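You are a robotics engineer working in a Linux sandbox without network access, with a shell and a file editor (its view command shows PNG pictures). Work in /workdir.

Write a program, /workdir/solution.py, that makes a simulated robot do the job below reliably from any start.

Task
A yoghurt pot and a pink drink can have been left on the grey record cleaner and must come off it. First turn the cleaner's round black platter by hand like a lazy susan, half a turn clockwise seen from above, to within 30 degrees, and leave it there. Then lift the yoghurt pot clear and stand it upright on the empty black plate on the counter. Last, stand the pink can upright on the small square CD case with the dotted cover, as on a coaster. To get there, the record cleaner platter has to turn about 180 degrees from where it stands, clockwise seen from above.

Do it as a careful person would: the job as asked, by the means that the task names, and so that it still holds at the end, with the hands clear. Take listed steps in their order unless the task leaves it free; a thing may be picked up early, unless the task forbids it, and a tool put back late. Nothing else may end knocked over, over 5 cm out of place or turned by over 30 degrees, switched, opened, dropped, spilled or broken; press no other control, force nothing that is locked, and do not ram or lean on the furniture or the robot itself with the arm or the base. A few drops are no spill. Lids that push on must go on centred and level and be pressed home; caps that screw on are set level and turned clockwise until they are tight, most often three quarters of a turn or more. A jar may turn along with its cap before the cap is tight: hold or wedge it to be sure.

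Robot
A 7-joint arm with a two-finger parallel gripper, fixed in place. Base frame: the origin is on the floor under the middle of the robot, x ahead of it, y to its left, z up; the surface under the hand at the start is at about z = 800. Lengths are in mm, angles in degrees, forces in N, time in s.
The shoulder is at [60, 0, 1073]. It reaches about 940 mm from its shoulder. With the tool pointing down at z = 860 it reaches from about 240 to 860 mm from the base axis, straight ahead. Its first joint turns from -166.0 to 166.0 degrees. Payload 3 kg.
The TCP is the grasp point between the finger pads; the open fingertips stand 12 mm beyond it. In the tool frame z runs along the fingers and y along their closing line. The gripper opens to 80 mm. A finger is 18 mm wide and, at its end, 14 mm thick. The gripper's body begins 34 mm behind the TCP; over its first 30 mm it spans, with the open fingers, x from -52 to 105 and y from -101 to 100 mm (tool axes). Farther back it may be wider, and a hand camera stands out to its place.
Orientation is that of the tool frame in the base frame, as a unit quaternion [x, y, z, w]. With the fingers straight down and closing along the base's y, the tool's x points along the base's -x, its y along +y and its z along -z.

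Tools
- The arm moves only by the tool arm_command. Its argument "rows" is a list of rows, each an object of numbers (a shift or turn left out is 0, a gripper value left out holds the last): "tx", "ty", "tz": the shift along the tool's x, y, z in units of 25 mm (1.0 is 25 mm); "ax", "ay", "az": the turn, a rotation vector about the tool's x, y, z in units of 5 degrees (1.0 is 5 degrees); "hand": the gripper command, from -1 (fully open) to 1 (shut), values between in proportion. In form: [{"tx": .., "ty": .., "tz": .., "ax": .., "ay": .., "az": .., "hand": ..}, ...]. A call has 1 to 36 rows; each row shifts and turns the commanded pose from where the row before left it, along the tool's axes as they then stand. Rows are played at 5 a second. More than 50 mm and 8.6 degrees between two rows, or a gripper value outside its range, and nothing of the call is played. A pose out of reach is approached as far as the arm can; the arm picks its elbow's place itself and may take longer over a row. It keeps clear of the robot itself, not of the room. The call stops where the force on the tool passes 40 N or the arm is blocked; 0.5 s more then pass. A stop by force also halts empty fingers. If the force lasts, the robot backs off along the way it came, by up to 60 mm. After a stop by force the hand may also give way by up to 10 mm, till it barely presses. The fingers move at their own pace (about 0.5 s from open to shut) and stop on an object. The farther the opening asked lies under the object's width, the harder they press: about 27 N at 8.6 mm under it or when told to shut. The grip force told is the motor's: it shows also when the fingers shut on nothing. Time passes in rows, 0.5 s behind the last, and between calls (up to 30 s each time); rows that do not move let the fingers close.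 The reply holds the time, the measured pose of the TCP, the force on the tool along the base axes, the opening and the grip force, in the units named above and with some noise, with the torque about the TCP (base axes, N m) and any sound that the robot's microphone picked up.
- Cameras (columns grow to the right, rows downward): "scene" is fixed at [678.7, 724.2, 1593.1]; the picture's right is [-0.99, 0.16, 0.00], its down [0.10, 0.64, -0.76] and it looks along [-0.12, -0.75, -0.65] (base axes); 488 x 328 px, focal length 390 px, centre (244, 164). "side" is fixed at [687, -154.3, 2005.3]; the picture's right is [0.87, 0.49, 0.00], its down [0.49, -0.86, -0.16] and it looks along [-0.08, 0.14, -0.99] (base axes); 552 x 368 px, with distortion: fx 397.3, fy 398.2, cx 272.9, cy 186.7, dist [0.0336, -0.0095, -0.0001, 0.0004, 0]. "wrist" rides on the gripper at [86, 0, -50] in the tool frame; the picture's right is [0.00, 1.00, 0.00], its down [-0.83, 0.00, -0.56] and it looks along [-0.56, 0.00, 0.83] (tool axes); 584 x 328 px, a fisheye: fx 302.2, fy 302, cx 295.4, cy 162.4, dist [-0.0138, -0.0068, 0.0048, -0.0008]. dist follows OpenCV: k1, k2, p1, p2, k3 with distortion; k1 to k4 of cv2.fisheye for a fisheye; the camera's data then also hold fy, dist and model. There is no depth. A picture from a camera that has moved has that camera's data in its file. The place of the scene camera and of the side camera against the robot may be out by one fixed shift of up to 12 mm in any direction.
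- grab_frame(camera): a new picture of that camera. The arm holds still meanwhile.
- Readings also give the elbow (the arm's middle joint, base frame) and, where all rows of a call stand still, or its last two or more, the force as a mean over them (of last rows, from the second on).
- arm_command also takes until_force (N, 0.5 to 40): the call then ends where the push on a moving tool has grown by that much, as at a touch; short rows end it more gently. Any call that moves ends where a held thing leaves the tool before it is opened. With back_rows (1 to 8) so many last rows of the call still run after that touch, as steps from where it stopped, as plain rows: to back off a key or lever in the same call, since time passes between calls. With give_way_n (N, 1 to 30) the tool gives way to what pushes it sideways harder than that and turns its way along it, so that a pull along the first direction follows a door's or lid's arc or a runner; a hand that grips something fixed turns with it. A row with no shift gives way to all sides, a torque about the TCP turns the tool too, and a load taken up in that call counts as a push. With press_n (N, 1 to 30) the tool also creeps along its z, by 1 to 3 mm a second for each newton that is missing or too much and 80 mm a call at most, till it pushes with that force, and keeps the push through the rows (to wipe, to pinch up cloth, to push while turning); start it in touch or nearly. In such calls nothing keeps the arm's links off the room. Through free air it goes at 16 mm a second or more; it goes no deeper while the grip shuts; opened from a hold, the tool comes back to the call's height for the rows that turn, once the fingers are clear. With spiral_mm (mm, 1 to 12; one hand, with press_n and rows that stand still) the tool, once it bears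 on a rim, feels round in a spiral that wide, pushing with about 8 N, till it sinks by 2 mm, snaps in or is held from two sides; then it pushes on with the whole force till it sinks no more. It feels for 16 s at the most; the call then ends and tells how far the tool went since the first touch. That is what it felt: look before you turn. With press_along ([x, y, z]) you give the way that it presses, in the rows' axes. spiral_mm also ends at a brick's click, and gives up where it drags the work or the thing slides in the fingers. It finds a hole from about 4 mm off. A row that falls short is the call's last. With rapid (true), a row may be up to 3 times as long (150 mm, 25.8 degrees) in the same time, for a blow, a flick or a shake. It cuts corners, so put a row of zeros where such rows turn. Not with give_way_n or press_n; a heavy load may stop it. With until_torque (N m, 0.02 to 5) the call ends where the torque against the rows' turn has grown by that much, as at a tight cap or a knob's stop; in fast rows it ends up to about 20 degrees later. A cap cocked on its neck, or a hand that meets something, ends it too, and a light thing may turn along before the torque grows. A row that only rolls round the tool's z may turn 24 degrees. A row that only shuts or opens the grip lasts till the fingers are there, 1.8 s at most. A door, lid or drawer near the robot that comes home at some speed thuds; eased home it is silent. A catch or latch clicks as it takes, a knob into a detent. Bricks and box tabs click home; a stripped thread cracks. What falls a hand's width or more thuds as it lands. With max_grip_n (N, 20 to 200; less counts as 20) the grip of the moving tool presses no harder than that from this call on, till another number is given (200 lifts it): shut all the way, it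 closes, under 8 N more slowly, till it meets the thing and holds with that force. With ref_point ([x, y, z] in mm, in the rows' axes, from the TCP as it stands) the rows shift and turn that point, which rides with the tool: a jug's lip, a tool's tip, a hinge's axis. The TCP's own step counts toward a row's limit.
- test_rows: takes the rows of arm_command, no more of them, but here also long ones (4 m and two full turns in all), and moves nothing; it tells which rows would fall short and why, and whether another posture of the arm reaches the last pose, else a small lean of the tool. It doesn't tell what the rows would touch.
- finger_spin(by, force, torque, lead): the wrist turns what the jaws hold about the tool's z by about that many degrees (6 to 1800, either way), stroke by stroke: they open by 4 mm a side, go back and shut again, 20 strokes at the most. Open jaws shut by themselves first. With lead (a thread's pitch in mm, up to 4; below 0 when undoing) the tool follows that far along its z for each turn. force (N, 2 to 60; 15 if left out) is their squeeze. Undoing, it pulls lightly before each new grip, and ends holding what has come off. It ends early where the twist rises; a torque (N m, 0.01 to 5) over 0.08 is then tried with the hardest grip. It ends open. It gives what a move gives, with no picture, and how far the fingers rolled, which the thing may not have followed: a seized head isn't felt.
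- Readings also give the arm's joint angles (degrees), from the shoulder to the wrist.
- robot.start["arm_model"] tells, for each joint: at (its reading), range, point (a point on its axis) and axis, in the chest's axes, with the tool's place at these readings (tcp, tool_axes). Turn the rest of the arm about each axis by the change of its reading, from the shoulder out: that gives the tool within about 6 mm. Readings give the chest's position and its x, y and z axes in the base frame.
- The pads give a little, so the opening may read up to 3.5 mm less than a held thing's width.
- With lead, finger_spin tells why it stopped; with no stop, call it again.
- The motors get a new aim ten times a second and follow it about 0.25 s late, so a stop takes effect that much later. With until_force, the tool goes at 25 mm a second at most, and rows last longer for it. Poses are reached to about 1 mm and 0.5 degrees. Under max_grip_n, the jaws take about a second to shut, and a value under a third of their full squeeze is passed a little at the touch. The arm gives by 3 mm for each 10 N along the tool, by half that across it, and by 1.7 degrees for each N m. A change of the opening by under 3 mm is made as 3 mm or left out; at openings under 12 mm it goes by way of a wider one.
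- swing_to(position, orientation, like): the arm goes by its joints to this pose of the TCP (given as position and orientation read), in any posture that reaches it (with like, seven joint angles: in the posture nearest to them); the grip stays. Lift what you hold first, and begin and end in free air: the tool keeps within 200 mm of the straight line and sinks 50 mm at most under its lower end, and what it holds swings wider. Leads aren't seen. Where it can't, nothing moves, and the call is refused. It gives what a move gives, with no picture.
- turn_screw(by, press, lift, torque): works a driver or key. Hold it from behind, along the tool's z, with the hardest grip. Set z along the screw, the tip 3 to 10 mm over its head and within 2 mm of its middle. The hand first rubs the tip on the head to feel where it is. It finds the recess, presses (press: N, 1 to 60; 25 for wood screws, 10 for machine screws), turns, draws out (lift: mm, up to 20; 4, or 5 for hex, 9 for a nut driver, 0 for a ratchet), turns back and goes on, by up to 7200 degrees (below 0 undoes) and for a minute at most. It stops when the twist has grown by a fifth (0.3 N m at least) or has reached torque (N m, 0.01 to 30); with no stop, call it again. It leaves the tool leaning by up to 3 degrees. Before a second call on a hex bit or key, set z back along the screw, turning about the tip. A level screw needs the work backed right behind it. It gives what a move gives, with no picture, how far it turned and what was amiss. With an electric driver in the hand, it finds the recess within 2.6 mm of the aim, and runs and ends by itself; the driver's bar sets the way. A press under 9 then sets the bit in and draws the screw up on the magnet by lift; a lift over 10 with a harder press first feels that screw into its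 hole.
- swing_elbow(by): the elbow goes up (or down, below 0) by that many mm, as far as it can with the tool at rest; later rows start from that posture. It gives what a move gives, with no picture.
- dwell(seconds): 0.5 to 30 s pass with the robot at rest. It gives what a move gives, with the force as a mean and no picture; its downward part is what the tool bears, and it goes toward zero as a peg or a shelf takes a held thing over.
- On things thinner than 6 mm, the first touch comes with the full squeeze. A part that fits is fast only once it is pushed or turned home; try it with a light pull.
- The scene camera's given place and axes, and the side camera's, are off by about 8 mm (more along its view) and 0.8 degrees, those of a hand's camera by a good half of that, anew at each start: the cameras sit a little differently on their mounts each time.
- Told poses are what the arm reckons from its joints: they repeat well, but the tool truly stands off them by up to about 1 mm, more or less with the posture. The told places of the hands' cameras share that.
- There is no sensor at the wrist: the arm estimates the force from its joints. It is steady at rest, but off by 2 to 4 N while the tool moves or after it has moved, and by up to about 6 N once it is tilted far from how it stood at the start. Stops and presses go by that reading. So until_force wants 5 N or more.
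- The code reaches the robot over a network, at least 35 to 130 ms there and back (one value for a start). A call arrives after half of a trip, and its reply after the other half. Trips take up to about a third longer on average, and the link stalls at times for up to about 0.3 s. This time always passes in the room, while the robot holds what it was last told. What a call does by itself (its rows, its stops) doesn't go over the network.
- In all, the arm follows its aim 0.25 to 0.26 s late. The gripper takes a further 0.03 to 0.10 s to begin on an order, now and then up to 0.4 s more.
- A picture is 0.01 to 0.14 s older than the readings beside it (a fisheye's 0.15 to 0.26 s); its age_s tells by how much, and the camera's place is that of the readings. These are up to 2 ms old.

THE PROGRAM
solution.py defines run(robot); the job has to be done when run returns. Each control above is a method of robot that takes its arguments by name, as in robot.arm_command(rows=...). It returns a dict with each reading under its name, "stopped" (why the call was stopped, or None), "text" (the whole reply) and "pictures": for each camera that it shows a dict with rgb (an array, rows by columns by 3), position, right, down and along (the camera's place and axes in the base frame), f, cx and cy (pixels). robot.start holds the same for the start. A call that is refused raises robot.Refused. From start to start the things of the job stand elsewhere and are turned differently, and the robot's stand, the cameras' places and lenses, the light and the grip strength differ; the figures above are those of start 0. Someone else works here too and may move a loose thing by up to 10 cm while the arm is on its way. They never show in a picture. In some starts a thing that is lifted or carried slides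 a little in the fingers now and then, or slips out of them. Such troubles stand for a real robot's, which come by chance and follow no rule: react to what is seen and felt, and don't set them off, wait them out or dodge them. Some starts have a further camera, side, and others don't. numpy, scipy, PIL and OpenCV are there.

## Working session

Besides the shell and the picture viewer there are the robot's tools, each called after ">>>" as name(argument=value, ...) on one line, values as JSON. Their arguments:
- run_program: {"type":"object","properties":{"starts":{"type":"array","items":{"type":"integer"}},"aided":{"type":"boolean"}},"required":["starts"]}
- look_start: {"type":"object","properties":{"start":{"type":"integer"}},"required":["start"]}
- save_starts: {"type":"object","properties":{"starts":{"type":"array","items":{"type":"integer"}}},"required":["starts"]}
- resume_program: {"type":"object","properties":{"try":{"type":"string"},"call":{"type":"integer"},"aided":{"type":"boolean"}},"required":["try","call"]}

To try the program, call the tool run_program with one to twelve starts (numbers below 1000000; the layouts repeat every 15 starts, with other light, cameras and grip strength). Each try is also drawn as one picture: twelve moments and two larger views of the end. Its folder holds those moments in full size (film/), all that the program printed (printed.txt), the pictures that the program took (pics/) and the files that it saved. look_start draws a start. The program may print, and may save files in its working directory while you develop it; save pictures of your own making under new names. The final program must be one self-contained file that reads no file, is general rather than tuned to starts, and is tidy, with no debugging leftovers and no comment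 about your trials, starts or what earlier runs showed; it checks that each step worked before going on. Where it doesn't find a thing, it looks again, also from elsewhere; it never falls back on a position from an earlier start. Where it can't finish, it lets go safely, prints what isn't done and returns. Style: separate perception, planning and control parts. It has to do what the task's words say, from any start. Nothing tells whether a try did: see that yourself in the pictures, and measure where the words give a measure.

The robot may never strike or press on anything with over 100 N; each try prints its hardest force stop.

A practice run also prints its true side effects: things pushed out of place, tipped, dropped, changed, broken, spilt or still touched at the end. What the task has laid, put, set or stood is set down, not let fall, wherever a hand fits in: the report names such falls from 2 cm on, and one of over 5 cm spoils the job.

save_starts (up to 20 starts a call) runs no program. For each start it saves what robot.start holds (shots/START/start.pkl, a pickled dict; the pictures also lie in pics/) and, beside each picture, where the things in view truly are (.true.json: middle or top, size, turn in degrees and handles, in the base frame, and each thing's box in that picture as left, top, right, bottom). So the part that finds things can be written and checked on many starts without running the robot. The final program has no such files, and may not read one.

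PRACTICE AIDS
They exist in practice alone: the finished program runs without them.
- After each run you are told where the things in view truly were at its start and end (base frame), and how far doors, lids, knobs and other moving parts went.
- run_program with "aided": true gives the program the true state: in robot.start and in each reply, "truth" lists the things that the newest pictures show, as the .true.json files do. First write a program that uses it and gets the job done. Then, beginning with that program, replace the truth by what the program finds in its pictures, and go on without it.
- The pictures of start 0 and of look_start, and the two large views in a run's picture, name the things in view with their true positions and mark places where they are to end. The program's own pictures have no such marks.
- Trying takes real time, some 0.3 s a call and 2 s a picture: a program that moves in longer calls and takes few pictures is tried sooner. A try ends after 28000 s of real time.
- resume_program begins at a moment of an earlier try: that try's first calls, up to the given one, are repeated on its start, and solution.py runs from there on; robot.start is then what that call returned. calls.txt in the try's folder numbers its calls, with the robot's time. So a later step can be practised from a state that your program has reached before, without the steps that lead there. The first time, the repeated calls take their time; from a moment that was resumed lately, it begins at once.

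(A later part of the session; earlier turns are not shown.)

```bash
cd /workdir && cat dev/p4_ctrl.py dev/harness.py
```

```text
# ----------------------------------------------------------------------------------------------
# Control
# ----------------------------------------------------------------------------------------------

class Setback(Exception):
    """A step did not go as planned."""


class Arm:
    """Moves the hand along poses and keeps the newest readings."""
    ROWS_PER_CALL = 36

    def __init__(self, robot):
        self.robot = robot
        self.reading = robot.start
        shoulder = np.add(robot.start["chest position"], robot.start["arm_model"]["point"][1])
        self.reach = Reach(shoulder)
        self.opening = OPEN_WIDTH       # what the fingers were last asked for

    @property
    def pose(self):
        return Pose.from_reading(self.reading["position"], self.reading["orientation"])

    @property
    def roll(self):
        return self.reach.polar(self.pose)[3]

    @property
    def width(self):
        return self.reading["grip_width"]

    @property
    def holding(self):
        """Whether something keeps the fingers apart."""
        return self.width > max(self.opening + 0.8, 40.0) and self.reading["grip_force"] > 3

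    def call(self, control, **arguments):
        try:
            self.reading = control(**arguments)
        except self.robot.Refused as refusal:
            raise Setback(f"the robot refused ({refusal})") from refusal
        return self.reading["stopped"]

    def rows(self, poses):
        rows, last = [], self.pose
        for pose in poses:
            shift = (pose.position - last.position) @ last.axes / 25.0
            turn = Rotation.from_matrix(last.axes.T @ pose.axes).as_rotvec(degrees=True) / 5.0
            values = [*shift.tolist(), *turn.tolist(), 1.0 - 2.0 * self.opening / OPEN_WIDTH]
            rows.append(dict(zip(("tx", "ty", "tz", "ax", "ay", "az", "hand"), values)))
            last = pose
        return rows

    def play(self, poses, **options):
        """Run through the poses, one a row; returns why the arm stopped early, or None."""
        rows = self.rows(poses)
        for first in range(0, len(rows), self.ROWS_PER_CALL):
            last = min(first + self.ROWS_PER_CALL, len(rows))
            stopped = self.call(self.robot.arm_command, rows=rows[first:last], **options)
            if stopped:
                return stopped
            if np.linalg.norm(self.pose.position - poses[last - 1].position) > 15:
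                return "it fell short"
        return None

    def paced(self, way, step, turn):
        """Poses along a way, at most step and turn apart, that begin and end slowly."""
        rows = np.cumsum([0.0] + [
            max(np.linalg.norm(b.position - a.position) / step,
                np.degrees(Rotation.from_matrix(a.axes.T @ b.axes).magnitude()) / turn, 1e-6)
            for a, b in zip(way, way[1:])])
        if rows[-1] < 0.04:
            return way[-1:]
        marks = np.interp(rows[-1] * eased(int(np.ceil(rows[-1])) + 3), rows, range(len(way)))
        legs = np.minimum(marks.astype(int), len(way) - 2)
        return [self.reach.between(way[leg], way[leg + 1], [mark - leg])[0]
                for leg, mark in zip(legs, marks)]

    def run_through(self, poses):
        stopped = self.play(poses + poses[-1:])
        if stopped:
            raise Setback(f"the arm was stopped ({stopped})")

    def glide(self, way):
        """Go through free air along closely spaced poses, and come to rest."""
        self.run_through(self.paced([self.pose] + way, step=36.0, turn=7.5))

    def move(self, *waypoints, step=42.0, turn=7.5, precision=3.0):
        """Go through free air by way of these poses, halting at each."""
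        for _ in range(2):
            poses = []
            for first, last in zip((self.pose,) + waypoints, waypoints):
                leg = self.reach.between(first, last, np.linspace(0, 1, 9))
                poses += self.paced(leg, step, turn)
            self.run_through(poses)
            if np.linalg.norm(self.pose.position - poses[-1].position) < precision:
                return
            waypoints = (poses[-1],)

    def feel(self, end, step=2.0, force=6.0):
        """Creep straight toward a pose; tells whether the hand touched something on the way."""
        start = self.pose.position
        count = max(1, int(np.ceil(np.linalg.norm(end.position - start) / step)))
        way = [replace(end, position=start + (end.position - start) * share)
               for share in np.arange(1, count + 1) / count]
        stopped = self.play(way, until_force=force)
        if stopped and "as much as was asked" not in stopped:
            raise Setback(f"the arm was stopped ({stopped})")
        return bool(stopped)

    def touch_down(self, end, expected_z):
        """Sink toward a pose till something bears; a touch well above expected_z is tried twice."""
        touched_at = np.inf
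        while self.feel(end):
            z = self.pose.position[2]
            if z < expected_z + 2.0 or z > touched_at - 1.0:
                return True
            touched_at = z
        return False

    def set_fingers(self, opening, most=20.0):
        self.opening = opening
        self.call(self.robot.arm_command, rows=self.rows([self.pose] * 4), max_grip_n=most)

    def open(self):
        if self.opening < OPEN_WIDTH:
            self.set_fingers(OPEN_WIDTH)

    def shut(self):
        if self.opening > 0:
            self.set_fingers(0.0)

    def grasp(self, item):
        """Close on an item no harder than needed; tells whether the fingers have it."""
        enough, most = item.squeeze
        for opening in item.openings:
            self.set_fingers(opening, most)
            if self.reading["grip_force"] >= enough:
                break
        return self.holding and item.hold_widths[0] < self.width < item.hold_widths[1]

    def untwist(self):
        """Bring the arm back into its upright plane where it has wandered far out of it."""
        _, _, twist, elbow, _, wrist, roll = self.reading["joint angles"]
        if abs(twist) > 50:
            like = [self.reach.bearing(self.pose.position), 0.0, 0.0, elbow, 0.0, wrist, roll]
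            with suppress(Setback):
                self.call(self.robot.swing_to, position=self.reading["position"],
                          orientation=self.reading["orientation"], like=like)


class Eyes:
    """Takes pictures, and allows for the hand camera's error on its mount."""

    def __init__(self, robot, arm):
        self.robot, self.arm = robot, arm
        self.mount_error = np.zeros(6)
        self.fixed_cameras = [name for name in robot.start["pictures"] if name != "wrist"]

    def hand_view(self, picture, hold=None):
        pose = self.arm.pose
        hidden = [pose.to_base(finger) for finger in finger_points(self.arm.width)]
        if hold:
            hidden.append(pose.to_base(hold.points))
        return View(picture, hidden).remount(self.mount_error)

    def at_start(self):
        pictures = self.robot.start["pictures"]
        return [self.hand_view(pictures["wrist"])] + [View(pictures[c]) for c in self.fixed_cameras]

    def picture(self, camera):
        return self.robot.grab_frame(camera=camera)["pictures"][camera]

    def look(self, hold=None):
        return self.hand_view(self.picture("wrist"), hold)

    def from_afar(self):
        """New views of the fixed cameras, one by one; they place things only roughly."""
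        return (View(self.picture(camera)) for camera in self.fixed_cameras)

    def calibrate(self, views):
        """Find the mount's error from these views and correct them; tells whether that worked."""
        error, agreeing = mount_error(views)
        if agreeing < 60:
            return False
        self.mount_error = error
        for view in views:
            view.remount(error)
        return True




# ---- development harness ----
import pickle, traceback
_run, _best = run, best_sighting
_LOG, _T = [], {}
_NAMES = {'sight_pot': 'yoghurt pot', 'sight_can': 'drink can', 'sight_lying_can': 'drink can', 'sight_plate': 'side plate', 'sight_case': 'compact disc case', 'sight_cleaner': 'record cleaner platter'}
_out = open('trace.txt', 'w')
def _p(*a): print(*a, file=_out, flush=True)
def _truth(rep):
    for t in rep.get('truth') or []:
        old = _T.get(t['name'])
        if old and t['name'] in _NAMES.values() and (np.abs(np.subtract(old['centre'], t['centre'])).max() > 2 or abs(old.get('tilt', 0) - t.get('tilt', 0)) > 2):
            _p('      TRUE', t['name'], old['centre'], '->', t['centre'], 'tilt', t.get('tilt'))
        if old and 'platter' in t['name'] and abs(old['now'] - t['now']) > .5: _p('      TRUE platter', t['now'])
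        _T[t['name']] = t
def best_sighting(sight, views, *where):
    ss = [sight(v, *where) for v in views]; t = _T.get(_NAMES.get(sight.__name__))
    _p('   ', sight.__name__, ' | '.join(f"{s.belief:.2f} {np.round(s.position).tolist()} {s.yaw or 0:.0f}" + (f" err {np.round((s.position - t['centre'])[:2], 1).tolist()}" if t else '') for s in ss))
    return _best(lambda s: s, ss)
class _Spy:
    def __init__(s, r):
        s.r, s.start, s.Refused, s.last, s.n = r, r.start, r.Refused, r.start, 0; _truth(r.start); _LOG.append(dict(r.start))
    def __getattr__(s, name):
        def call(**kw):
            rep = getattr(s.r, name)(**kw); s.n += 1
            if name == 'grab_frame':
                _p(s.n, 'look', kw['camera']); _truth(rep)
                _LOG.append({**rep, **{k: s.last[k] for k in ('position', 'orientation', 'grip_width', 'time')}, 'call': s.n, 'known': dict(_T)})
            elif 'time' in rep:
                s.last = rep
                _p(s.n, name[:3], len(kw.get('rows', [])), {k: v for k, v in kw.items() if k != 'rows'} or '', 't', rep['time'], rep['position'], 'F', rep['force'], 'w', rep['grip_width'], 'gf', rep['grip_force'], 'q', np.round(rep['joint angles']).astype(int).tolist(), (rep['stopped'] or '').replace('the force on the tool changed by as much as was asked','TOUCH').split('; the commanded')[0][:150], [l for l in rep['text'].split('\n') if 'sound' in l or 'heard' in l] or '')
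            return rep
        return call
_me, _pc = mount_error, Platter.correct
def _correct(self, mark, riders):
    was = self.turned; _pc(self, mark, riders); _p('    turn', round(was, 1), '->', round(self.turned, 1), 'mark', mark, 'true', _T.get('record cleaner platter', {}).get('now'))
Platter.correct = _correct
def mount_error(v):
    r = _me(v); _p('    mount', np.round(r[0], 2), r[1]); return r
import builtins
def print(*a, **k):
    builtins.print(*a, **k)
    if not k: builtins.print('  >>', *a, file=_out, flush=True)
def run(robot):
    try: _run(_Spy(robot))
    finally: pickle.dump(_LOG, open('log.pkl', 'wb'))
```

>>> run_program(starts=[404,208,314,312,27,401], aided=true)

```text
start 404: the program ran to its end; ended at 214 s after 84 calls; force stops 0; side effects: none; picture: runs/033_start404/film.png
truly, at the start (base frame, mm): record cleaner platter middle [338.0, 748.0, 924.0], turned to -0.0 degrees (shut 0.0, open 360.0); yoghurt pot middle [403.0, 768.0, 966.0], turned -68.0 degrees; side plate middle [187.0, 363.0, 810.0], turned -142.0 degrees; drink can middle [326.0, 689.0, 989.0], turned -42.0 degrees; compact disc case middle [805.0, 225.0, 805.0], turned -141.0 degrees; disc polisher crank middle [500.0, 266.0, 850.0], turned to 0.0 degrees (shut 0.0, open 360.0); record cleaner power button middle [389.0, 460.0, 913.0], slid to -0.0 (shut 0.0, open 2.0); disc polisher lid middle [586.0, 360.0, 842.0], turned to -0.0 degrees (shut 0.0, open 105.0); disc polisher middle [552.0, 325.0, 820.0], turned -45.0 degrees; record cleaner turn button middle [361.0, 488.0, 913.0], slid to -0.0 (shut 0.0, open 2.0)
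truly, at the end (base frame, mm): record cleaner platter middle [338.0, 748.0, 924.0], turned to 180.1 degrees (shut 0.0, open 360.0); yoghurt pot middle [188.0, 361.0, 840.0], turned 108.0 degrees; side plate middle [187.0, 363.0, 810.0], turned -142.0 degrees; drink can middle [807.0, 225.0, 868.0], turned 81.0 degrees; compact disc case middle [805.0, 225.0, 805.0], turned -141.0 degrees; record cleaner fluid button middle [332.0, 516.0, 913.0], slid to -0.0 (shut 0.0, open 2.0); record cleaner turn button middle [361.0, 488.0, 913.0], slid to -0.0 (shut 0.0, open 2.0); record cleaner vacuum button middle [304.0, 544.0, 913.0], slid to -0.0 (shut 0.0, open 2.0); record cleaner power button middle [389.0, 460.0, 913.0], slid to -0.0 (shut 0.0, open 2.0); record cleaner velvet lips middle [471.0, 563.0, 935.0], slid to -0.0 (shut 0.0, open 4.0); velvet record brush middle [0.0, 566.0, 816.0], turned 125.0 degrees; disc polisher crank middle [500.0, 266.0, 850.0], turned to 0.0 degrees (shut 0.0, open 360.0)
truly, parts that move: record cleaner platter turns from 0 (shut) to 360 (open) degrees: -0 at the start, -0 to 181 on the way, 180.1 at the end; disc polisher crank turns from 0 (shut) to 360 (open) degrees: 0 at the start, 0 to 0 on the way, 0 at the end; record cleaner power button slides from 0 (shut) to 2 (open) mm: -0 at the start, -0 to -0 on the way, -0 at the end; disc polisher lid turns from 0 (shut) to 105 (open) degrees: -0 at the start, -0 to -0 on the way, -0 at the end; record cleaner turn button slides from 0 (shut) to 2 (open) mm: -0 at the start, -0 to -0 on the way, -0 at the end; record cleaner vacuum button slides from 0 (shut) to 2 (open) mm: -0 at the start, -0 to -0 on the way, -0 at the end; record cleaner fluid button slides from 0 (shut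) to 2 (open) mm: -0 at the start, -0 to -0 on the way, -0 at the end; record cleaner velvet lips slides from 0 (shut) to 4 (open) mm: -0 at the start, -0 to -0 on the way, -0 at the end
Done; the platter has turned by 180 degrees.

start 208: the program ran to its end; ended at 197 s after 81 calls; force stops 0; side effects: soda can tipped; picture: runs/033_start208/film.png
truly, at the start (base frame, mm): record cleaner platter middle [409.0, 607.0, 924.0], turned to 0.0 degrees (shut 0.0, open 360.0); yoghurt pot middle [372.0, 689.0, 966.0], turned 111.0 degrees; side plate middle [361.0, 163.0, 810.0], turned 45.0 degrees; drink can middle [400.0, 563.0, 989.0], turned -48.0 degrees; compact disc case middle [916.0, 195.0, 805.0], turned -37.0 degrees; record cleaner vacuum button middle [375.0, 403.0, 913.0], slid to -0.0 (shut 0.0, open 2.0); record cleaner fluid button middle [403.0, 375.0, 913.0], slid to -0.0 (shut 0.0, open 2.0); record cleaner turn button middle [431.0, 346.0, 913.0], slid to -0.0 (shut 0.0, open 2.0); record cleaner power button middle [460.0, 318.0, 913.0], slid to -0.0 (shut 0.0, open 2.0)
truly, at the end (base frame, mm): record cleaner platter middle [409.0, 607.0, 924.0], turned to 180.5 degrees (shut 0.0, open 360.0); yoghurt pot middle [362.0, 163.0, 840.0], turned -95.0 degrees; side plate middle [361.0, 163.0, 810.0], turned 45.0 degrees; drink can middle [826.0, 359.0, 833.0], turned 84.0 degrees; compact disc case middle [916.0, 195.0, 805.0], turned -37.0 degrees; record cleaner suction arm middle [587.0, 466.0, 948.0], turned to 0.0 degrees (shut 0.0, open 50.0); disc polisher lid middle [657.0, 218.0, 842.0], turned to -0.0 degrees (shut 0.0, open 105.0); record cleaner velvet lips middle [542.0, 421.0, 935.0], slid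 to -0.0 (shut 0.0, open 4.0); disc polisher middle [622.0, 184.0, 820.0], turned -45.0 degrees; record cleaner power button middle [460.0, 318.0, 913.0], slid to -0.0 (shut 0.0, open 2.0); disc polisher crank middle [571.0, 125.0, 850.0], turned to 0.0 degrees (shut 0.0, open 360.0); record cleaner turn button middle [431.0, 346.0, 913.0], slid to -0.0 (shut 0.0, open 2.0); record cleaner fluid button middle [403.0, 375.0, 913.0], slid to -0.0 (shut 0.0, open 2.0)
truly, parts that move: record cleaner platter turns from 0 (shut) to 360 (open) degrees: 0 at the start, 0 to 180.7 on the way, 180.5 at the end; record cleaner vacuum button slides from 0 (shut) to 2 (open) mm: -0 at the start, -0 to -0 on the way, -0 at the end; record cleaner fluid button slides from 0 (shut) to 2 (open) mm: -0 at the start, -0 to -0 on the way, -0 at the end; record cleaner turn button slides from 0 (shut) to 2 (open) mm: -0 at the start, -0 to -0 on the way, -0 at the end; record cleaner power button slides from 0 (shut) to 2 (open) mm: -0 at the start, -0 to -0 on the way, -0 at the end; record cleaner velvet lips slides from 0 (shut) to 4 (open) mm: -0 at the start, -0 to -0 on the way, -0 at the end; record cleaner suction arm turns from 0 (shut) to 50 (open) degrees: 0 at the start, 0 to 0 on the way, 0 at the end; disc polisher crank turns from 0 (shut) to 360 (open) degrees: 0 at the start, 0 to 0 on the way, 0 at the end
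Setback: the arm was stopped (stopped in row 18: the held thing left the tool; the commanded pose is now the measured one).
Setback: the pink can can't be reached.
Setback: the pink can can't be reached.
Setback: the pink can can't be reached.
Setback: the pink can can't be reached.
Setback: the pink can can't be reached.
Setback: the pink can can't be reached.
Setback: the pink can can't be reached.
Setback: the pink can can't be reached.
Setback: the pink can can't be reached.
Setback: the pink can could not be stood on the CD case.
Not done: stand the pink can on the CD case.

start 314: the program ran to its end; ended at 249 s after 101 calls; force stops 0; side effects: none; picture: runs/033_start314/film.png
truly, at the start (base frame, mm): record cleaner platter middle [338.0, 748.0, 924.0], turned to -0.0 degrees (shut 0.0, open 360.0); yoghurt pot middle [403.0, 768.0, 966.0], turned -68.0 degrees; side plate middle [187.0, 363.0, 810.0], turned -142.0 degrees; drink can middle [326.0, 689.0, 989.0], turned -42.0 degrees; compact disc case middle [805.0, 225.0, 805.0], turned -141.0 degrees; record cleaner power button middle [389.0, 460.0, 913.0], slid to -0.0 (shut 0.0, open 2.0); record cleaner turn button middle [361.0, 488.0, 913.0], slid to -0.0 (shut 0.0, open 2.0); record cleaner fluid button middle [332.0, 516.0, 913.0], slid to -0.0 (shut 0.0, open 2.0); record cleaner vacuum button middle [304.0, 544.0, 913.0], slid to -0.0 (shut 0.0, open 2.0); disc polisher crank middle [500.0, 266.0, 850.0], turned to 0.0 degrees (shut 0.0, open 360.0); record cleaner velvet lips middle [471.0, 563.0, 935.0], slid to -0.0 (shut 0.0, open 4.0)
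truly, at the end (base frame, mm): record cleaner platter middle [338.0, 748.0, 924.0], turned to 179.1 degrees (shut 0.0, open 360.0); yoghurt pot middle [190.0, 371.0, 840.0], turned 107.0 degrees; side plate middle [187.0, 363.0, 810.0], turned -142.0 degrees; drink can middle [803.0, 224.0, 868.0], turned 80.0 degrees; compact disc case middle [805.0, 225.0, 805.0], turned -141.0 degrees; record cleaner fluid button middle [332.0, 516.0, 913.0], slid to -0.0 (shut 0.0, open 2.0); record cleaner turn button middle [361.0, 488.0, 913.0], slid to -0.0 (shut 0.0, open 2.0); record cleaner vacuum button middle [304.0, 544.0, 913.0], slid to -0.0 (shut 0.0, open 2.0); record cleaner power button middle [389.0, 460.0, 913.0], slid to -0.0 (shut 0.0, open 2.0); record cleaner velvet lips middle [471.0, 563.0, 935.0], slid to -0.0 (shut 0.0, open 4.0); velvet record brush middle [0.0, 566.0, 816.0], turned 125.0 degrees; disc polisher crank middle [500.0, 266.0, 850.0], turned to 0.0 degrees (shut 0.0, open 360.0)
truly, parts that move: record cleaner platter turns from 0 (shut) to 360 (open) degrees: -0 at the start, -0 to 180.7 on the way, 179.1 at the end; record cleaner power button slides from 0 (shut) to 2 (open) mm: -0 at the start, -0 to -0 on the way, -0 at the end; record cleaner turn button slides from 0 (shut) to 2 (open) mm: -0 at the start, -0 to -0 on the way, -0 at the end; record cleaner fluid button slides from 0 (shut) to 2 (open) mm: -0 at the start, -0 to -0 on the way, -0 at the end; record cleaner vacuum button slides from 0 (shut) to 2 (open) mm: -0 at the start, -0 to -0 on the way, -0 at the end; disc polisher crank turns from 0 (shut) to 360 (open) degrees: 0 at the start, 0 to 0 on the way, 0 at the end; record cleaner velvet lips slides from 0 (shut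) to 4 (open) mm: -0 at the start, -0 to -0 on the way, -0 at the end; record cleaner suction arm turns from 0 (shut) to 50 (open) degrees: 0 at the start, 0 to 0 on the way, 0 at the end
Setback: the arm was stopped (stopped in row 5: the held thing left the tool; the commanded pose is now the measured one).
Done; the platter has turned by 179 degrees.

start 312: the program ran to its end; ended at 214 s after 88 calls; force stops 0; side effects: none; picture: runs/033_start312/film.png
truly, at the start (base frame, mm): record cleaner platter middle [338.0, 748.0, 924.0], turned to 0.0 degrees (shut 0.0, open 360.0); yoghurt pot middle [418.0, 807.0, 966.0], turned 119.0 degrees; side plate middle [228.0, 346.0, 810.0], turned 139.0 degrees; drink can middle [271.0, 736.0, 989.0], turned -52.0 degrees; compact disc case middle [738.0, 228.0, 805.0], turned -13.0 degrees; record cleaner turn button middle [361.0, 488.0, 913.0], slid to -0.0 (shut 0.0, open 2.0); record cleaner fluid button middle [332.0, 516.0, 913.0], slid to -0.0 (shut 0.0, open 2.0); record cleaner power button middle [389.0, 460.0, 913.0], slid to -0.0 (shut 0.0, open 2.0); record cleaner vacuum button middle [304.0, 544.0, 913.0], slid to -0.0 (shut 0.0, open 2.0)
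truly, at the end (base frame, mm): record cleaner platter middle [338.0, 748.0, 924.0], turned to 181.4 degrees (shut 0.0, open 360.0); yoghurt pot middle [256.0, 336.0, 840.0], turned -68.0 degrees; side plate middle [228.0, 346.0, 810.0], turned 139.0 degrees; drink can middle [736.0, 230.0, 868.0], turned 82.0 degrees; compact disc case middle [738.0, 228.0, 805.0], turned -13.0 degrees; record cleaner power button middle [389.0, 460.0, 913.0], slid to -0.0 (shut 0.0, open 2.0); record cleaner turn button middle [361.0, 488.0, 913.0], slid to -0.0 (shut 0.0, open 2.0); record cleaner fluid button middle [332.0, 516.0, 913.0], slid to -0.0 (shut 0.0, open 2.0); record cleaner vacuum button middle [304.0, 544.0, 913.0], slid to -0.0 (shut 0.0, open 2.0); record cleaner velvet lips middle [471.0, 563.0, 935.0], slid to -0.0 (shut 0.0, open 4.0); disc polisher crank middle [500.0, 266.0, 850.0], turned to 0.0 degrees (shut 0.0, open 360.0); record cleaner suction arm middle [516.0, 608.0, 948.0], turned to 0.0 degrees (shut 0.0, open 50.0); disc polisher middle [552.0, 325.0, 820.0], turned -45.0 degrees
truly, parts that move: record cleaner platter turns from 0 (shut) to 360 (open) degrees: 0 at the start, -0.3 to 181.4 on the way, 181.4 at the end; record cleaner turn button slides from 0 (shut) to 2 (open) mm: -0 at the start, -0 to -0 on the way, -0 at the end; record cleaner fluid button slides from 0 (shut) to 2 (open) mm: -0 at the start, -0 to -0 on the way, -0 at the end; record cleaner power button slides from 0 (shut) to 2 (open) mm: -0 at the start, -0 to -0 on the way, -0 at the end; record cleaner vacuum button slides from 0 (shut) to 2 (open) mm: -0 at the start, -0 to -0 on the way, -0 at the end; record cleaner velvet lips slides from 0 (shut) to 4 (open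) mm: -0 at the start, -0 to -0 on the way, -0 at the end; record cleaner suction arm turns from 0 (shut) to 50 (open) degrees: 0 at the start, 0 to 0 on the way, 0 at the end; disc polisher lid turns from 0 (shut) to 105 (open) degrees: -0 at the start, -0 to -0 on the way, -0 at the end
Done; the platter has turned by 182 degrees.

start 27: the program ran to its end; ended at 210 s after 84 calls; force stops 0; side effects: none; picture: runs/033_start27/film.png
truly, at the start (base frame, mm): record cleaner platter middle [338.0, 748.0, 924.0], turned to -0.0 degrees (shut 0.0, open 360.0); yoghurt pot middle [418.0, 807.0, 966.0], turned 119.0 degrees; side plate middle [228.0, 346.0, 810.0], turned 139.0 degrees; drink can middle [271.0, 736.0, 989.0], turned -52.0 degrees; compact disc case middle [738.0, 228.0, 805.0], turned -13.0 degrees; velvet record brush middle [0.0, 566.0, 816.0], turned 125.0 degrees
truly, at the end (base frame, mm): record cleaner platter middle [338.0, 748.0, 924.0], turned to 180.2 degrees (shut 0.0, open 360.0); yoghurt pot middle [228.0, 343.0, 840.0], turned -71.0 degrees; side plate middle [228.0, 346.0, 810.0], turned 139.0 degrees; drink can middle [735.0, 229.0, 868.0], turned 82.0 degrees; compact disc case middle [738.0, 228.0, 805.0], turned -13.0 degrees; record cleaner turn button middle [361.0, 488.0, 913.0], slid to -0.0 (shut 0.0, open 2.0); record cleaner power button middle [389.0, 460.0, 913.0], slid to -0.0 (shut 0.0, open 2.0); record cleaner fluid button middle [332.0, 516.0, 913.0], slid to -0.0 (shut 0.0, open 2.0); record cleaner vacuum button middle [304.0, 544.0, 913.0], slid to -0.0 (shut 0.0, open 2.0); record cleaner velvet lips middle [471.0, 563.0, 935.0], slid to -0.0 (shut 0.0, open 4.0); disc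 polisher crank middle [500.0, 266.0, 850.0], turned to 0.0 degrees (shut 0.0, open 360.0); record cleaner suction arm middle [516.0, 608.0, 948.0], turned to 0.0 degrees (shut 0.0, open 50.0)
truly, parts that move: record cleaner platter turns from 0 (shut) to 360 (open) degrees: -0 at the start, -0.1 to 182.5 on the way, 180.2 at the end; record cleaner fluid button slides from 0 (shut) to 2 (open) mm: -0 at the start, -0 to -0 on the way, -0 at the end; record cleaner vacuum button slides from 0 (shut) to 2 (open) mm: -0 at the start, -0 to -0 on the way, -0 at the end; record cleaner turn button slides from 0 (shut) to 2 (open) mm: -0 at the start, -0 to -0 on the way, -0 at the end; record cleaner power button slides from 0 (shut) to 2 (open) mm: -0 at the start, -0 to -0 on the way, -0 at the end; record cleaner suction arm turns from 0 (shut) to 50 (open) degrees: 0 at the start, 0 to 0 on the way, 0 at the end; record cleaner velvet lips slides from 0 (shut) to 4 (open) mm: -0 at the start, -0 to -0 on the way, -0 at the end; disc polisher crank turns from 0 (shut) to 360 (open) degrees: 0 at the start, 0 to 0 on the way, 0 at the end
Done; the platter has turned by 181 degrees.

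start 401: the program ran to its end; ended at 194 s after 81 calls; force stops 0; side effects: soda can tipped; picture: runs/033_start401/film.png
truly, at the start (base frame, mm): record cleaner platter middle [374.0, 713.0, 924.0], turned to -0.0 degrees (shut 0.0, open 360.0); yoghurt pot middle [398.0, 767.0, 966.0], turned -17.0 degrees; side plate middle [246.0, 304.0, 810.0], turned -131.0 degrees; drink can middle [345.0, 665.0, 989.0], turned -150.0 degrees; compact disc case middle [878.0, 255.0, 805.0], turned 43.0 degrees; velvet record brush middle [35.0, 530.0, 816.0], turned 125.0 degrees; record cleaner vacuum button middle [340.0, 509.0, 913.0], slid to -0.0 (shut 0.0, open 2.0); record cleaner fluid button middle [368.0, 481.0, 913.0], slid to -0.0 (shut 0.0, open 2.0)
truly, at the end (base frame, mm): record cleaner platter middle [374.0, 713.0, 924.0], turned to 184.0 degrees (shut 0.0, open 360.0); yoghurt pot middle [246.0, 303.0, 840.0], turned 152.0 degrees; side plate middle [246.0, 304.0, 810.0], turned -131.0 degrees; drink can middle [874.0, 526.0, 833.0], turned 36.0 degrees; compact disc case middle [878.0, 255.0, 805.0], turned 43.0 degrees; disc polisher lid middle [621.0, 323.0, 842.0], turned to -0.0 degrees (shut 0.0, open 105.0); record cleaner suction arm middle [551.0, 572.0, 948.0], turned to 0.0 degrees (shut 0.0, open 50.0); record cleaner velvet lips middle [506.0, 527.0, 935.0], slid to -0.0 (shut 0.0, open 4.0); disc polisher middle [587.0, 289.0, 820.0], turned -45.0 degrees; disc polisher crank middle [535.0, 230.0, 850.0], turned to -0.0 degrees (shut 0.0, open 360.0)
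truly, parts that move: record cleaner platter turns from 0 (shut) to 360 (open) degrees: -0 at the start, -0.1 to 184 on the way, 184 at the end; record cleaner vacuum button slides from 0 (shut) to 2 (open) mm: -0 at the start, -0 to -0 on the way, -0 at the end; record cleaner fluid button slides from 0 (shut) to 2 (open) mm: -0 at the start, -0 to -0 on the way, -0 at the end; record cleaner turn button slides from 0 (shut) to 2 (open) mm: -0 at the start, -0 to -0 on the way, -0 at the end; record cleaner power button slides from 0 (shut) to 2 (open) mm: -0 at the start, -0 to -0 on the way, -0 at the end; record cleaner suction arm turns from 0 (shut) to 50 (open) degrees: 0 at the start, 0 to 0 on the way, 0 at the end; record cleaner velvet lips slides from 0 (shut) to 4 (open) mm: -0 at the start, -0 to -0 on the way, -0 at the end; disc polisher lid turns from 0 (shut) to 105 (open) degrees: -0 at the start, -0 to -0 on the way, -0 at the end
Setback: the arm was stopped (stopped in row 16: the held thing left the tool; the commanded pose is now the measured one).
Setback: the pink can can't be reached.
Setback: the pink can can't be reached.
Setback: the pink can can't be reached.
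Setback: the pink can can't be reached.
Setback: the pink can can't be reached.
Setback: the pink can can't be reached.
Setback: the pink can can't be reached.
Setback: the pink can can't be reached.
Setback: the pink can can't be reached.
Setback: the pink can could not be stood on the CD case.
Not done: stand the pink can on the CD case.
```

```bash
cd /workdir && for s in 208 401 314; do echo == $s; grep -v "sight_" runs/033_start$s/trace.txt | tail -n 42 | cut -c1-230; done
```

```text
== 208
53 arm 2  t 135.0 [398.8, 614.1, 1067.0] F [0.1, -1.5, 1.2] w 79.8 gf 0.1 q [80, 16, -17, 118, 28, 3, -202]  
54 arm 12 {'until_force': 8.0} t 137.9 [416.9, 648.7, 1027.8] F [-0.2, -1.3, 0.7] w 79.8 gf 0.1 q [64, 24, -2, 111, 9, 0, -188]  
55 arm 4 {'max_grip_n': 45.0} t 139.5 [416.8, 648.7, 1027.9] F [-0.9, -1.5, 1.0] w 65.5 gf 44.2 q [64, 24, -2, 111, 9, 0, -188]  
56 arm 7  t 141.5 [417.4, 649.3, 1053.4] F [-0.2, -0.7, -3.7] w 65.5 gf 44.1 q [66, 22, -4, 111, 8, 2, -186]  
57 arm 26  t 145.8 [759.5, 314.4, 982.4] F [-0.9, -1.3, 0.3] w 0.0 gf 29.3 q [26, 32, -1, 105, 8, -3, -186] stopped in row 18: the held thing left the tool 
  >> Setback: the arm was stopped (stopped in row 18: the held thing left the tool; the commanded pose is now the measured one).
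58 arm 4 {'max_grip_n': 20.0} t 147.6 [759.2, 314.5, 982.4] F [-1.3, -1.4, 1.4] w 80.0 gf 0.0 q [26, 32, -1, 105, 8, -3, -186]  
59 arm 9  t 150.0 [722.4, 297.4, 1070.6] F [-0.2, -0.5, 0.5] w 80.0 gf 0.1 q [29, 18, -5, 107, 3, 21, -182]  
60 look wrist
      TRUE drink can [418.0, 650.0, 989.0] -> [826.0, 359.0, 833.0] tilt 90
61 arm 19  t 159.9 [768.6, 262.9, 1069.6] F [0.1, 0.5, -0.3] w 80.0 gf 0.1 q [38, 44, -24, 57, 3, 80, -95]  
62 look wrist
  >> Setback: the pink can can't be reached.
63 arm 7  t 164.2 [762.6, 277.4, 1069.8] F [0.3, -1.2, 0.9] w 80.0 gf 0.1 q [38, 44, -24, 57, 3, 80, -94]  
64 look wrist
  >> Setback: the pink can can't be reached.
65 arm 7  t 167.9 [762.7, 277.3, 1068.8] F [0.5, -1.3, 1.2] w 80.0 gf 0.1 q [39, 44, -24, 57, 2, 80, -94]  
66 look wrist
  >> Setback: the pink can can't be reached.
67 arm 7  t 171.6 [762.6, 277.1, 1069.6] F [-0.5, -1.3, 1.2] w 80.0 gf 0.1 q [38, 44, -24, 58, 2, 80, -95]  
68 look wrist
  >> Setback: the pink can can't be reached.
69 arm 7  t 175.2 [761.7, 277.4, 1069.6] F [-0.7, -1.3, 1.3] w 80.0 gf 0.0 q [39, 44, -24, 58, 2, 80, -94]  
70 look wrist
  >> Setback: the pink can can't be reached.
71 arm 4  t 178.2 [762.7, 277.1, 1069.3] F [0.8, -0.7, 0.1] w 80.0 gf 0.2 q [38, 44, -24, 57, 2, 80, -95]  
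72 look wrist
  >> Setback: the pink can can't be reached.
73 arm 7  t 181.9 [762.8, 277.1, 1069.2] F [1.0, -0.8, 0.1] w 80.0 gf 0.0 q [38, 44, -24, 57, 3, 81, -94]  
74 look wrist
  >> Setback: the pink can can't be reached.
75 arm 7  t 185.4 [762.8, 277.0, 1069.4] F [-0.1, -0.1, 0.5] w 80.0 gf 0.0 q [39, 44, -24, 58, 2, 80, -94]  
76 look wrist
  >> Setback: the pink can can't be reached.
77 arm 7  t 189.1 [762.8, 277.1, 1069.5] F [0.6, -0.1, 0.5] w 80.0 gf 0.0 q [39, 44, -24, 58, 2, 80, -94]  
78 look wrist
  >> Setback: the pink can can't be reached.
79 arm 7  t 192.9 [762.1, 277.3, 1069.3] F [-0.3, -0.2, -0.1] w 80.0 gf 0.1 q [38, 44, -24, 57, 2, 80, -94]  
80 look wrist
  >> Setback: the pink can could not be stood on the CD case.
81 arm 8  t 196.7 [753.9, 273.9, 1150.0] F [0.0, -0.1, 0.7] w 80.0 gf 0.0 q [35, 46, -23, 41, 2, 94, -95]  
  >> Not done: stand the pink can on the CD case.
== 401
54 arm 12 {'until_force': 8.0} t 135.1 [404.0, 757.4, 1028.0] F [0.0, -0.1, 0.8] w 79.8 gf 0.0 q [74, 39, -9, 86, 16, 10, -191]  
55 arm 4 {'max_grip_n': 45.0} t 136.8 [403.8, 757.3, 1028.0] F [-0.2, -0.2, 0.3] w 65.5 gf 43.6 q [74, 39, -9, 86, 16, 10, -191]  
56 arm 7  t 138.8 [403.9, 757.5, 1052.7] F [0.6, 0.4, -5.6] w 65.5 gf 44.2 q [74, 38, -10, 86, 15, 13, -190]  
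57 arm 26  t 142.7 [679.8, 485.3, 984.5] F [-0.1, 1.1, 0.1] w 0.0 gf 34.1 q [41, 35, -2, 100, 9, 0, -188] stopped in row 16: the held thing left the tool ['heard: thud']
  >> Setback: the arm was stopped (stopped in row 16: the held thing left the tool; the commanded pose is now the measured one).
58 arm 4 {'max_grip_n': 20.0} t 144.6 [679.8, 485.4, 984.3] F [0.3, 0.9, 0.1] w 79.5 gf 0.0 q [41, 35, -2, 100, 9, 0, -188]  
59 arm 9  t 147.0 [647.1, 460.1, 1070.9] F [-0.1, 0.3, 0.0] w 79.5 gf 0.1 q [44, 21, -6, 102, 5, 22, -183]  
60 look wrist
      TRUE platter 184.0
      TRUE drink can [405.0, 759.0, 989.0] -> [874.0, 526.0, 833.0] tilt 90
61 arm 19  t 157.2 [684.4, 425.8, 1069.7] F [0.5, -0.4, 0.7] w 79.5 gf 0.1 q [52, 45, -26, 57, 4, 80, -96]  
62 look wrist
  >> Setback: the pink can can't be reached.
63 arm 8  t 162.1 [715.1, 374.4, 1070.0] F [0.7, -0.2, 0.8] w 79.5 gf 0.0 q [50, 45, -29, 58, 6, 80, -96]  
64 look wrist
  >> Setback: the pink can can't be reached.
65 arm 4  t 165.2 [715.0, 374.5, 1068.8] F [1.3, -0.9, 1.4] w 79.5 gf 0.0 q [50, 45, -29, 57, 6, 80, -95]  
66 look wrist
  >> Setback: the pink can can't be reached.
67 arm 7  t 168.8 [715.7, 373.3, 1069.7] F [1.2, -1.5, -0.7] w 79.5 gf 0.1 q [50, 45, -29, 58, 6, 80, -96]  
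68 look wrist
  >> Setback: the pink can can't be reached.
69 arm 7  t 172.4 [715.6, 373.7, 1069.3] F [1.5, -1.2, -0.7] w 79.5 gf 0.0 q [50, 45, -29, 57, 6, 80, -95]  
70 look wrist
  >> Setback: the pink can can't be reached.
71 arm 7  t 176.3 [715.6, 373.6, 1069.4] F [1.1, -1.4, -0.6] w 79.5 gf 0.1 q [50, 45, -29, 58, 6, 80, -96]  
72 look wrist
  >> Setback: the pink can can't be reached.
73 arm 4  t 179.5 [715.6, 373.6, 1069.4] F [0.9, -1.2, -0.8] w 79.5 gf 0.1 q [50, 45, -29, 58, 6, 80, -96]  
74 look wrist
  >> Setback: the pink can can't be reached.
75 arm 7  t 183.6 [715.6, 373.7, 1069.4] F [0.8, -1.7, -0.4] w 79.5 gf 0.1 q [50, 45, -29, 57, 6, 80, -95]  
76 look wrist
  >> Setback: the pink can can't be reached.
77 arm 7  t 187.3 [715.5, 373.1, 1069.2] F [1.2, -0.6, 0.4] w 79.5 gf 0.0 q [49, 45, -29, 57, 6, 81, -96]  
78 look wrist
  >> Setback: the pink can can't be reached.
79 arm 4  t 190.4 [715.5, 373.0, 1069.2] F [1.3, -0.6, 0.2] w 79.5 gf 0.1 q [49, 45, -29, 57, 6, 81, -96]  
80 look wrist
  >> Setback: the pink can could not be stood on the CD case.
81 arm 8  t 194.2 [708.4, 369.8, 1150.0] F [1.2, -0.6, -2.2] w 79.5 gf 0.1 q [45, 47, -28, 40, 6, 94, -96]  
  >> Not done: stand the pink can on the CD case.
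== 314
66 look wrist
67 arm 5  t 166.2 [336.3, 768.1, 1067.2] F [-0.4, 1.4, 1.5] w 80.0 gf 0.2 q [66, 33, 4, 90, -6, 12, -176]  
68 arm 12 {'until_force': 8.0} t 169.2 [348.7, 804.6, 1027.5] F [-0.2, 1.4, -0.5] w 80.0 gf 0.1 q [68, 44, 2, 78, -5, 13, -176]  
69 arm 4 {'max_grip_n': 45.0} t 170.8 [349.2, 804.2, 1027.6] F [0.1, 1.7, 1.6] w 65.5 gf 38.5 q [68, 43, 3, 79, -5, 13, -176]  
70 arm 7  t 172.8 [349.1, 805.0, 1052.6] F [0.8, 2.4, -3.4] w 65.5 gf 39.1 q [68, 42, 3, 78, -6, 15, -176]  
71 arm 28  t 174.5 [414.4, 758.7, 1072.1] F [1.7, 1.8, 1.5] w 0.0 gf 29.3 q [64, 37, 1, 83, -3, 15, -178] stopped in row 5: the held thing left the tool 
  >> Setback: the arm was stopped (stopped in row 5: the held thing left the tool; the commanded pose is now the measured one).
72 arm 4 {'max_grip_n': 20.0} t 176.7 [414.4, 758.6, 1072.1] F [0.2, 2.5, -0.2] w 80.0 gf 0.0 q [64, 37, 1, 83, -3, 15, -178]  
73 arm 12  t 179.7 [396.3, 721.3, 1202.9] F [0.8, 2.5, -1.8] w 80.0 gf 0.0 q [61, 26, 5, 75, -3, 44, -179]  
74 look wrist
      TRUE platter 179.6
75 arm 19  t 188.0 [395.3, 615.8, 1201.8] F [-0.9, 1.9, -0.9] w 80.0 gf 0.0 q [73, 31, -12, 57, -8, 92, -92]  
76 look wrist
77 arm 19  t 196.5 [359.0, 640.3, 1180.5] F [-0.7, 0.9, 0.8] w 80.0 gf 0.0 q [77, 33, -20, 57, 10, 92, -4]  
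78 look wrist
79 arm 32  t 204.3 [338.1, 765.4, 1137.2] F [0.9, 1.1, 0.3] w 80.0 gf 0.0 q [63, 29, 8, 86, -8, 20, -175]  
80 look wrist
81 arm 6  t 206.2 [336.5, 766.7, 1066.8] F [1.2, 3.3, 0.4] w 80.0 gf 0.0 q [66, 33, 5, 91, -9, 11, -173]  
82 look wrist
83 arm 5  t 207.9 [336.7, 766.9, 1067.0] F [1.1, 1.4, 0.2] w 80.0 gf 0.0 q [65, 33, 6, 90, -9, 12, -174]  
84 arm 12 {'until_force': 8.0} t 210.9 [350.2, 803.3, 1027.9] F [-0.7, 0.2, 0.7] w 80.0 gf 0.0 q [65, 44, 6, 79, -10, 13, -174]  
85 arm 4 {'max_grip_n': 45.0} t 212.4 [350.3, 803.2, 1027.9] F [-0.3, 0.1, 0.5] w 65.0 gf 38.6 q [65, 43, 6, 79, -10, 13, -174]  
86 arm 7  t 214.4 [349.4, 803.9, 1052.9] F [0.6, 1.7, -3.9] w 65.0 gf 39.0 q [66, 42, 5, 78, -7, 15, -176]  
87 arm 28  t 220.7 [709.8, 195.2, 941.3] F [0.3, 3.7, -2.6] w 65.0 gf 39.4 q [18, 26, -2, 125, -4, -16, -176]  
88 look wrist
      TRUE drink can [351.0, 805.0, 989.0] -> [711.0, 195.0, 894.0] tilt 1
89 arm 7  t 223.1 [803.7, 222.6, 939.1] F [-1.3, 1.5, -5.1] w 65.0 gf 39.1 q [17, 38, 0, 102, 1, -6, -181]  
90 arm 5  t 224.7 [804.0, 222.7, 930.6] F [-0.1, 0.8, -4.5] w 65.0 gf 39.0 q [18, 40, -1, 102, 1, -7, -180]  
91 arm 16 {'until_force': 6.0} t 227.6 [803.7, 223.4, 915.7] F [-0.1, 1.6, -1.0] w 65.0 gf 39.4 q [16, 41, 1, 102, 0, -8, -180] stopped in row 11: TOUCH 
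92 arm 8 {'until_force': 6.0} t 228.8 [803.5, 223.3, 915.6] F [0.4, 2.2, -1.9] w 65.0 gf 39.7 q [17, 41, 0, 102, 0, -8, -180] stopped in row 3: TOUCH 
93 arm 4 {'max_grip_n': 20.0} t 230.4 [803.5, 223.2, 915.5] F [0.3, 3.0, -0.2] w 80.0 gf 0.2 q [17, 41, 0, 102, 0, -8, -180]  
94 arm 8  t 232.6 [765.7, 211.8, 954.7] F [-0.3, 1.7, -1.4] w 80.0 gf 0.1 q [17, 31, 0, 112, -1, -9, -179]  
95 arm 10  t 235.2 [764.6, 212.0, 1080.5] F [0.1, 1.7, -0.7] w 80.0 gf 0.2 q [17, 19, 0, 104, 0, 23, -180]  
96 look wrist
      TRUE drink can [711.0, 195.0, 894.0] -> [803.0, 224.0, 868.0] tilt 0
97 arm 31  t 242.4 [74.2, 869.4, 1062.5] F [-0.1, 1.3, 0.4] w 80.0 gf 0.1 q [85, 53, 11, 50, -28, 51, -144]  
98 look wrist
    turn 181.0 -> 179.0 mark 136.0 true 179.1
99 arm 19  t 246.9 [189.0, 367.6, 1075.7] F [-0.3, 3.0, -1.0] w 80.0 gf 0.0 q [73, -43, -3, 170, -6, 20, -176]  
100 look wrist
101 arm 8  t 249.3 [189.1, 367.3, 1150.2] F [0.6, 2.5, -2.0] w 80.0 gf 0.1 q [73, -50, -3, 162, -4, 34, -177]  
  >> Done; the platter has turned by 179 degrees.
```

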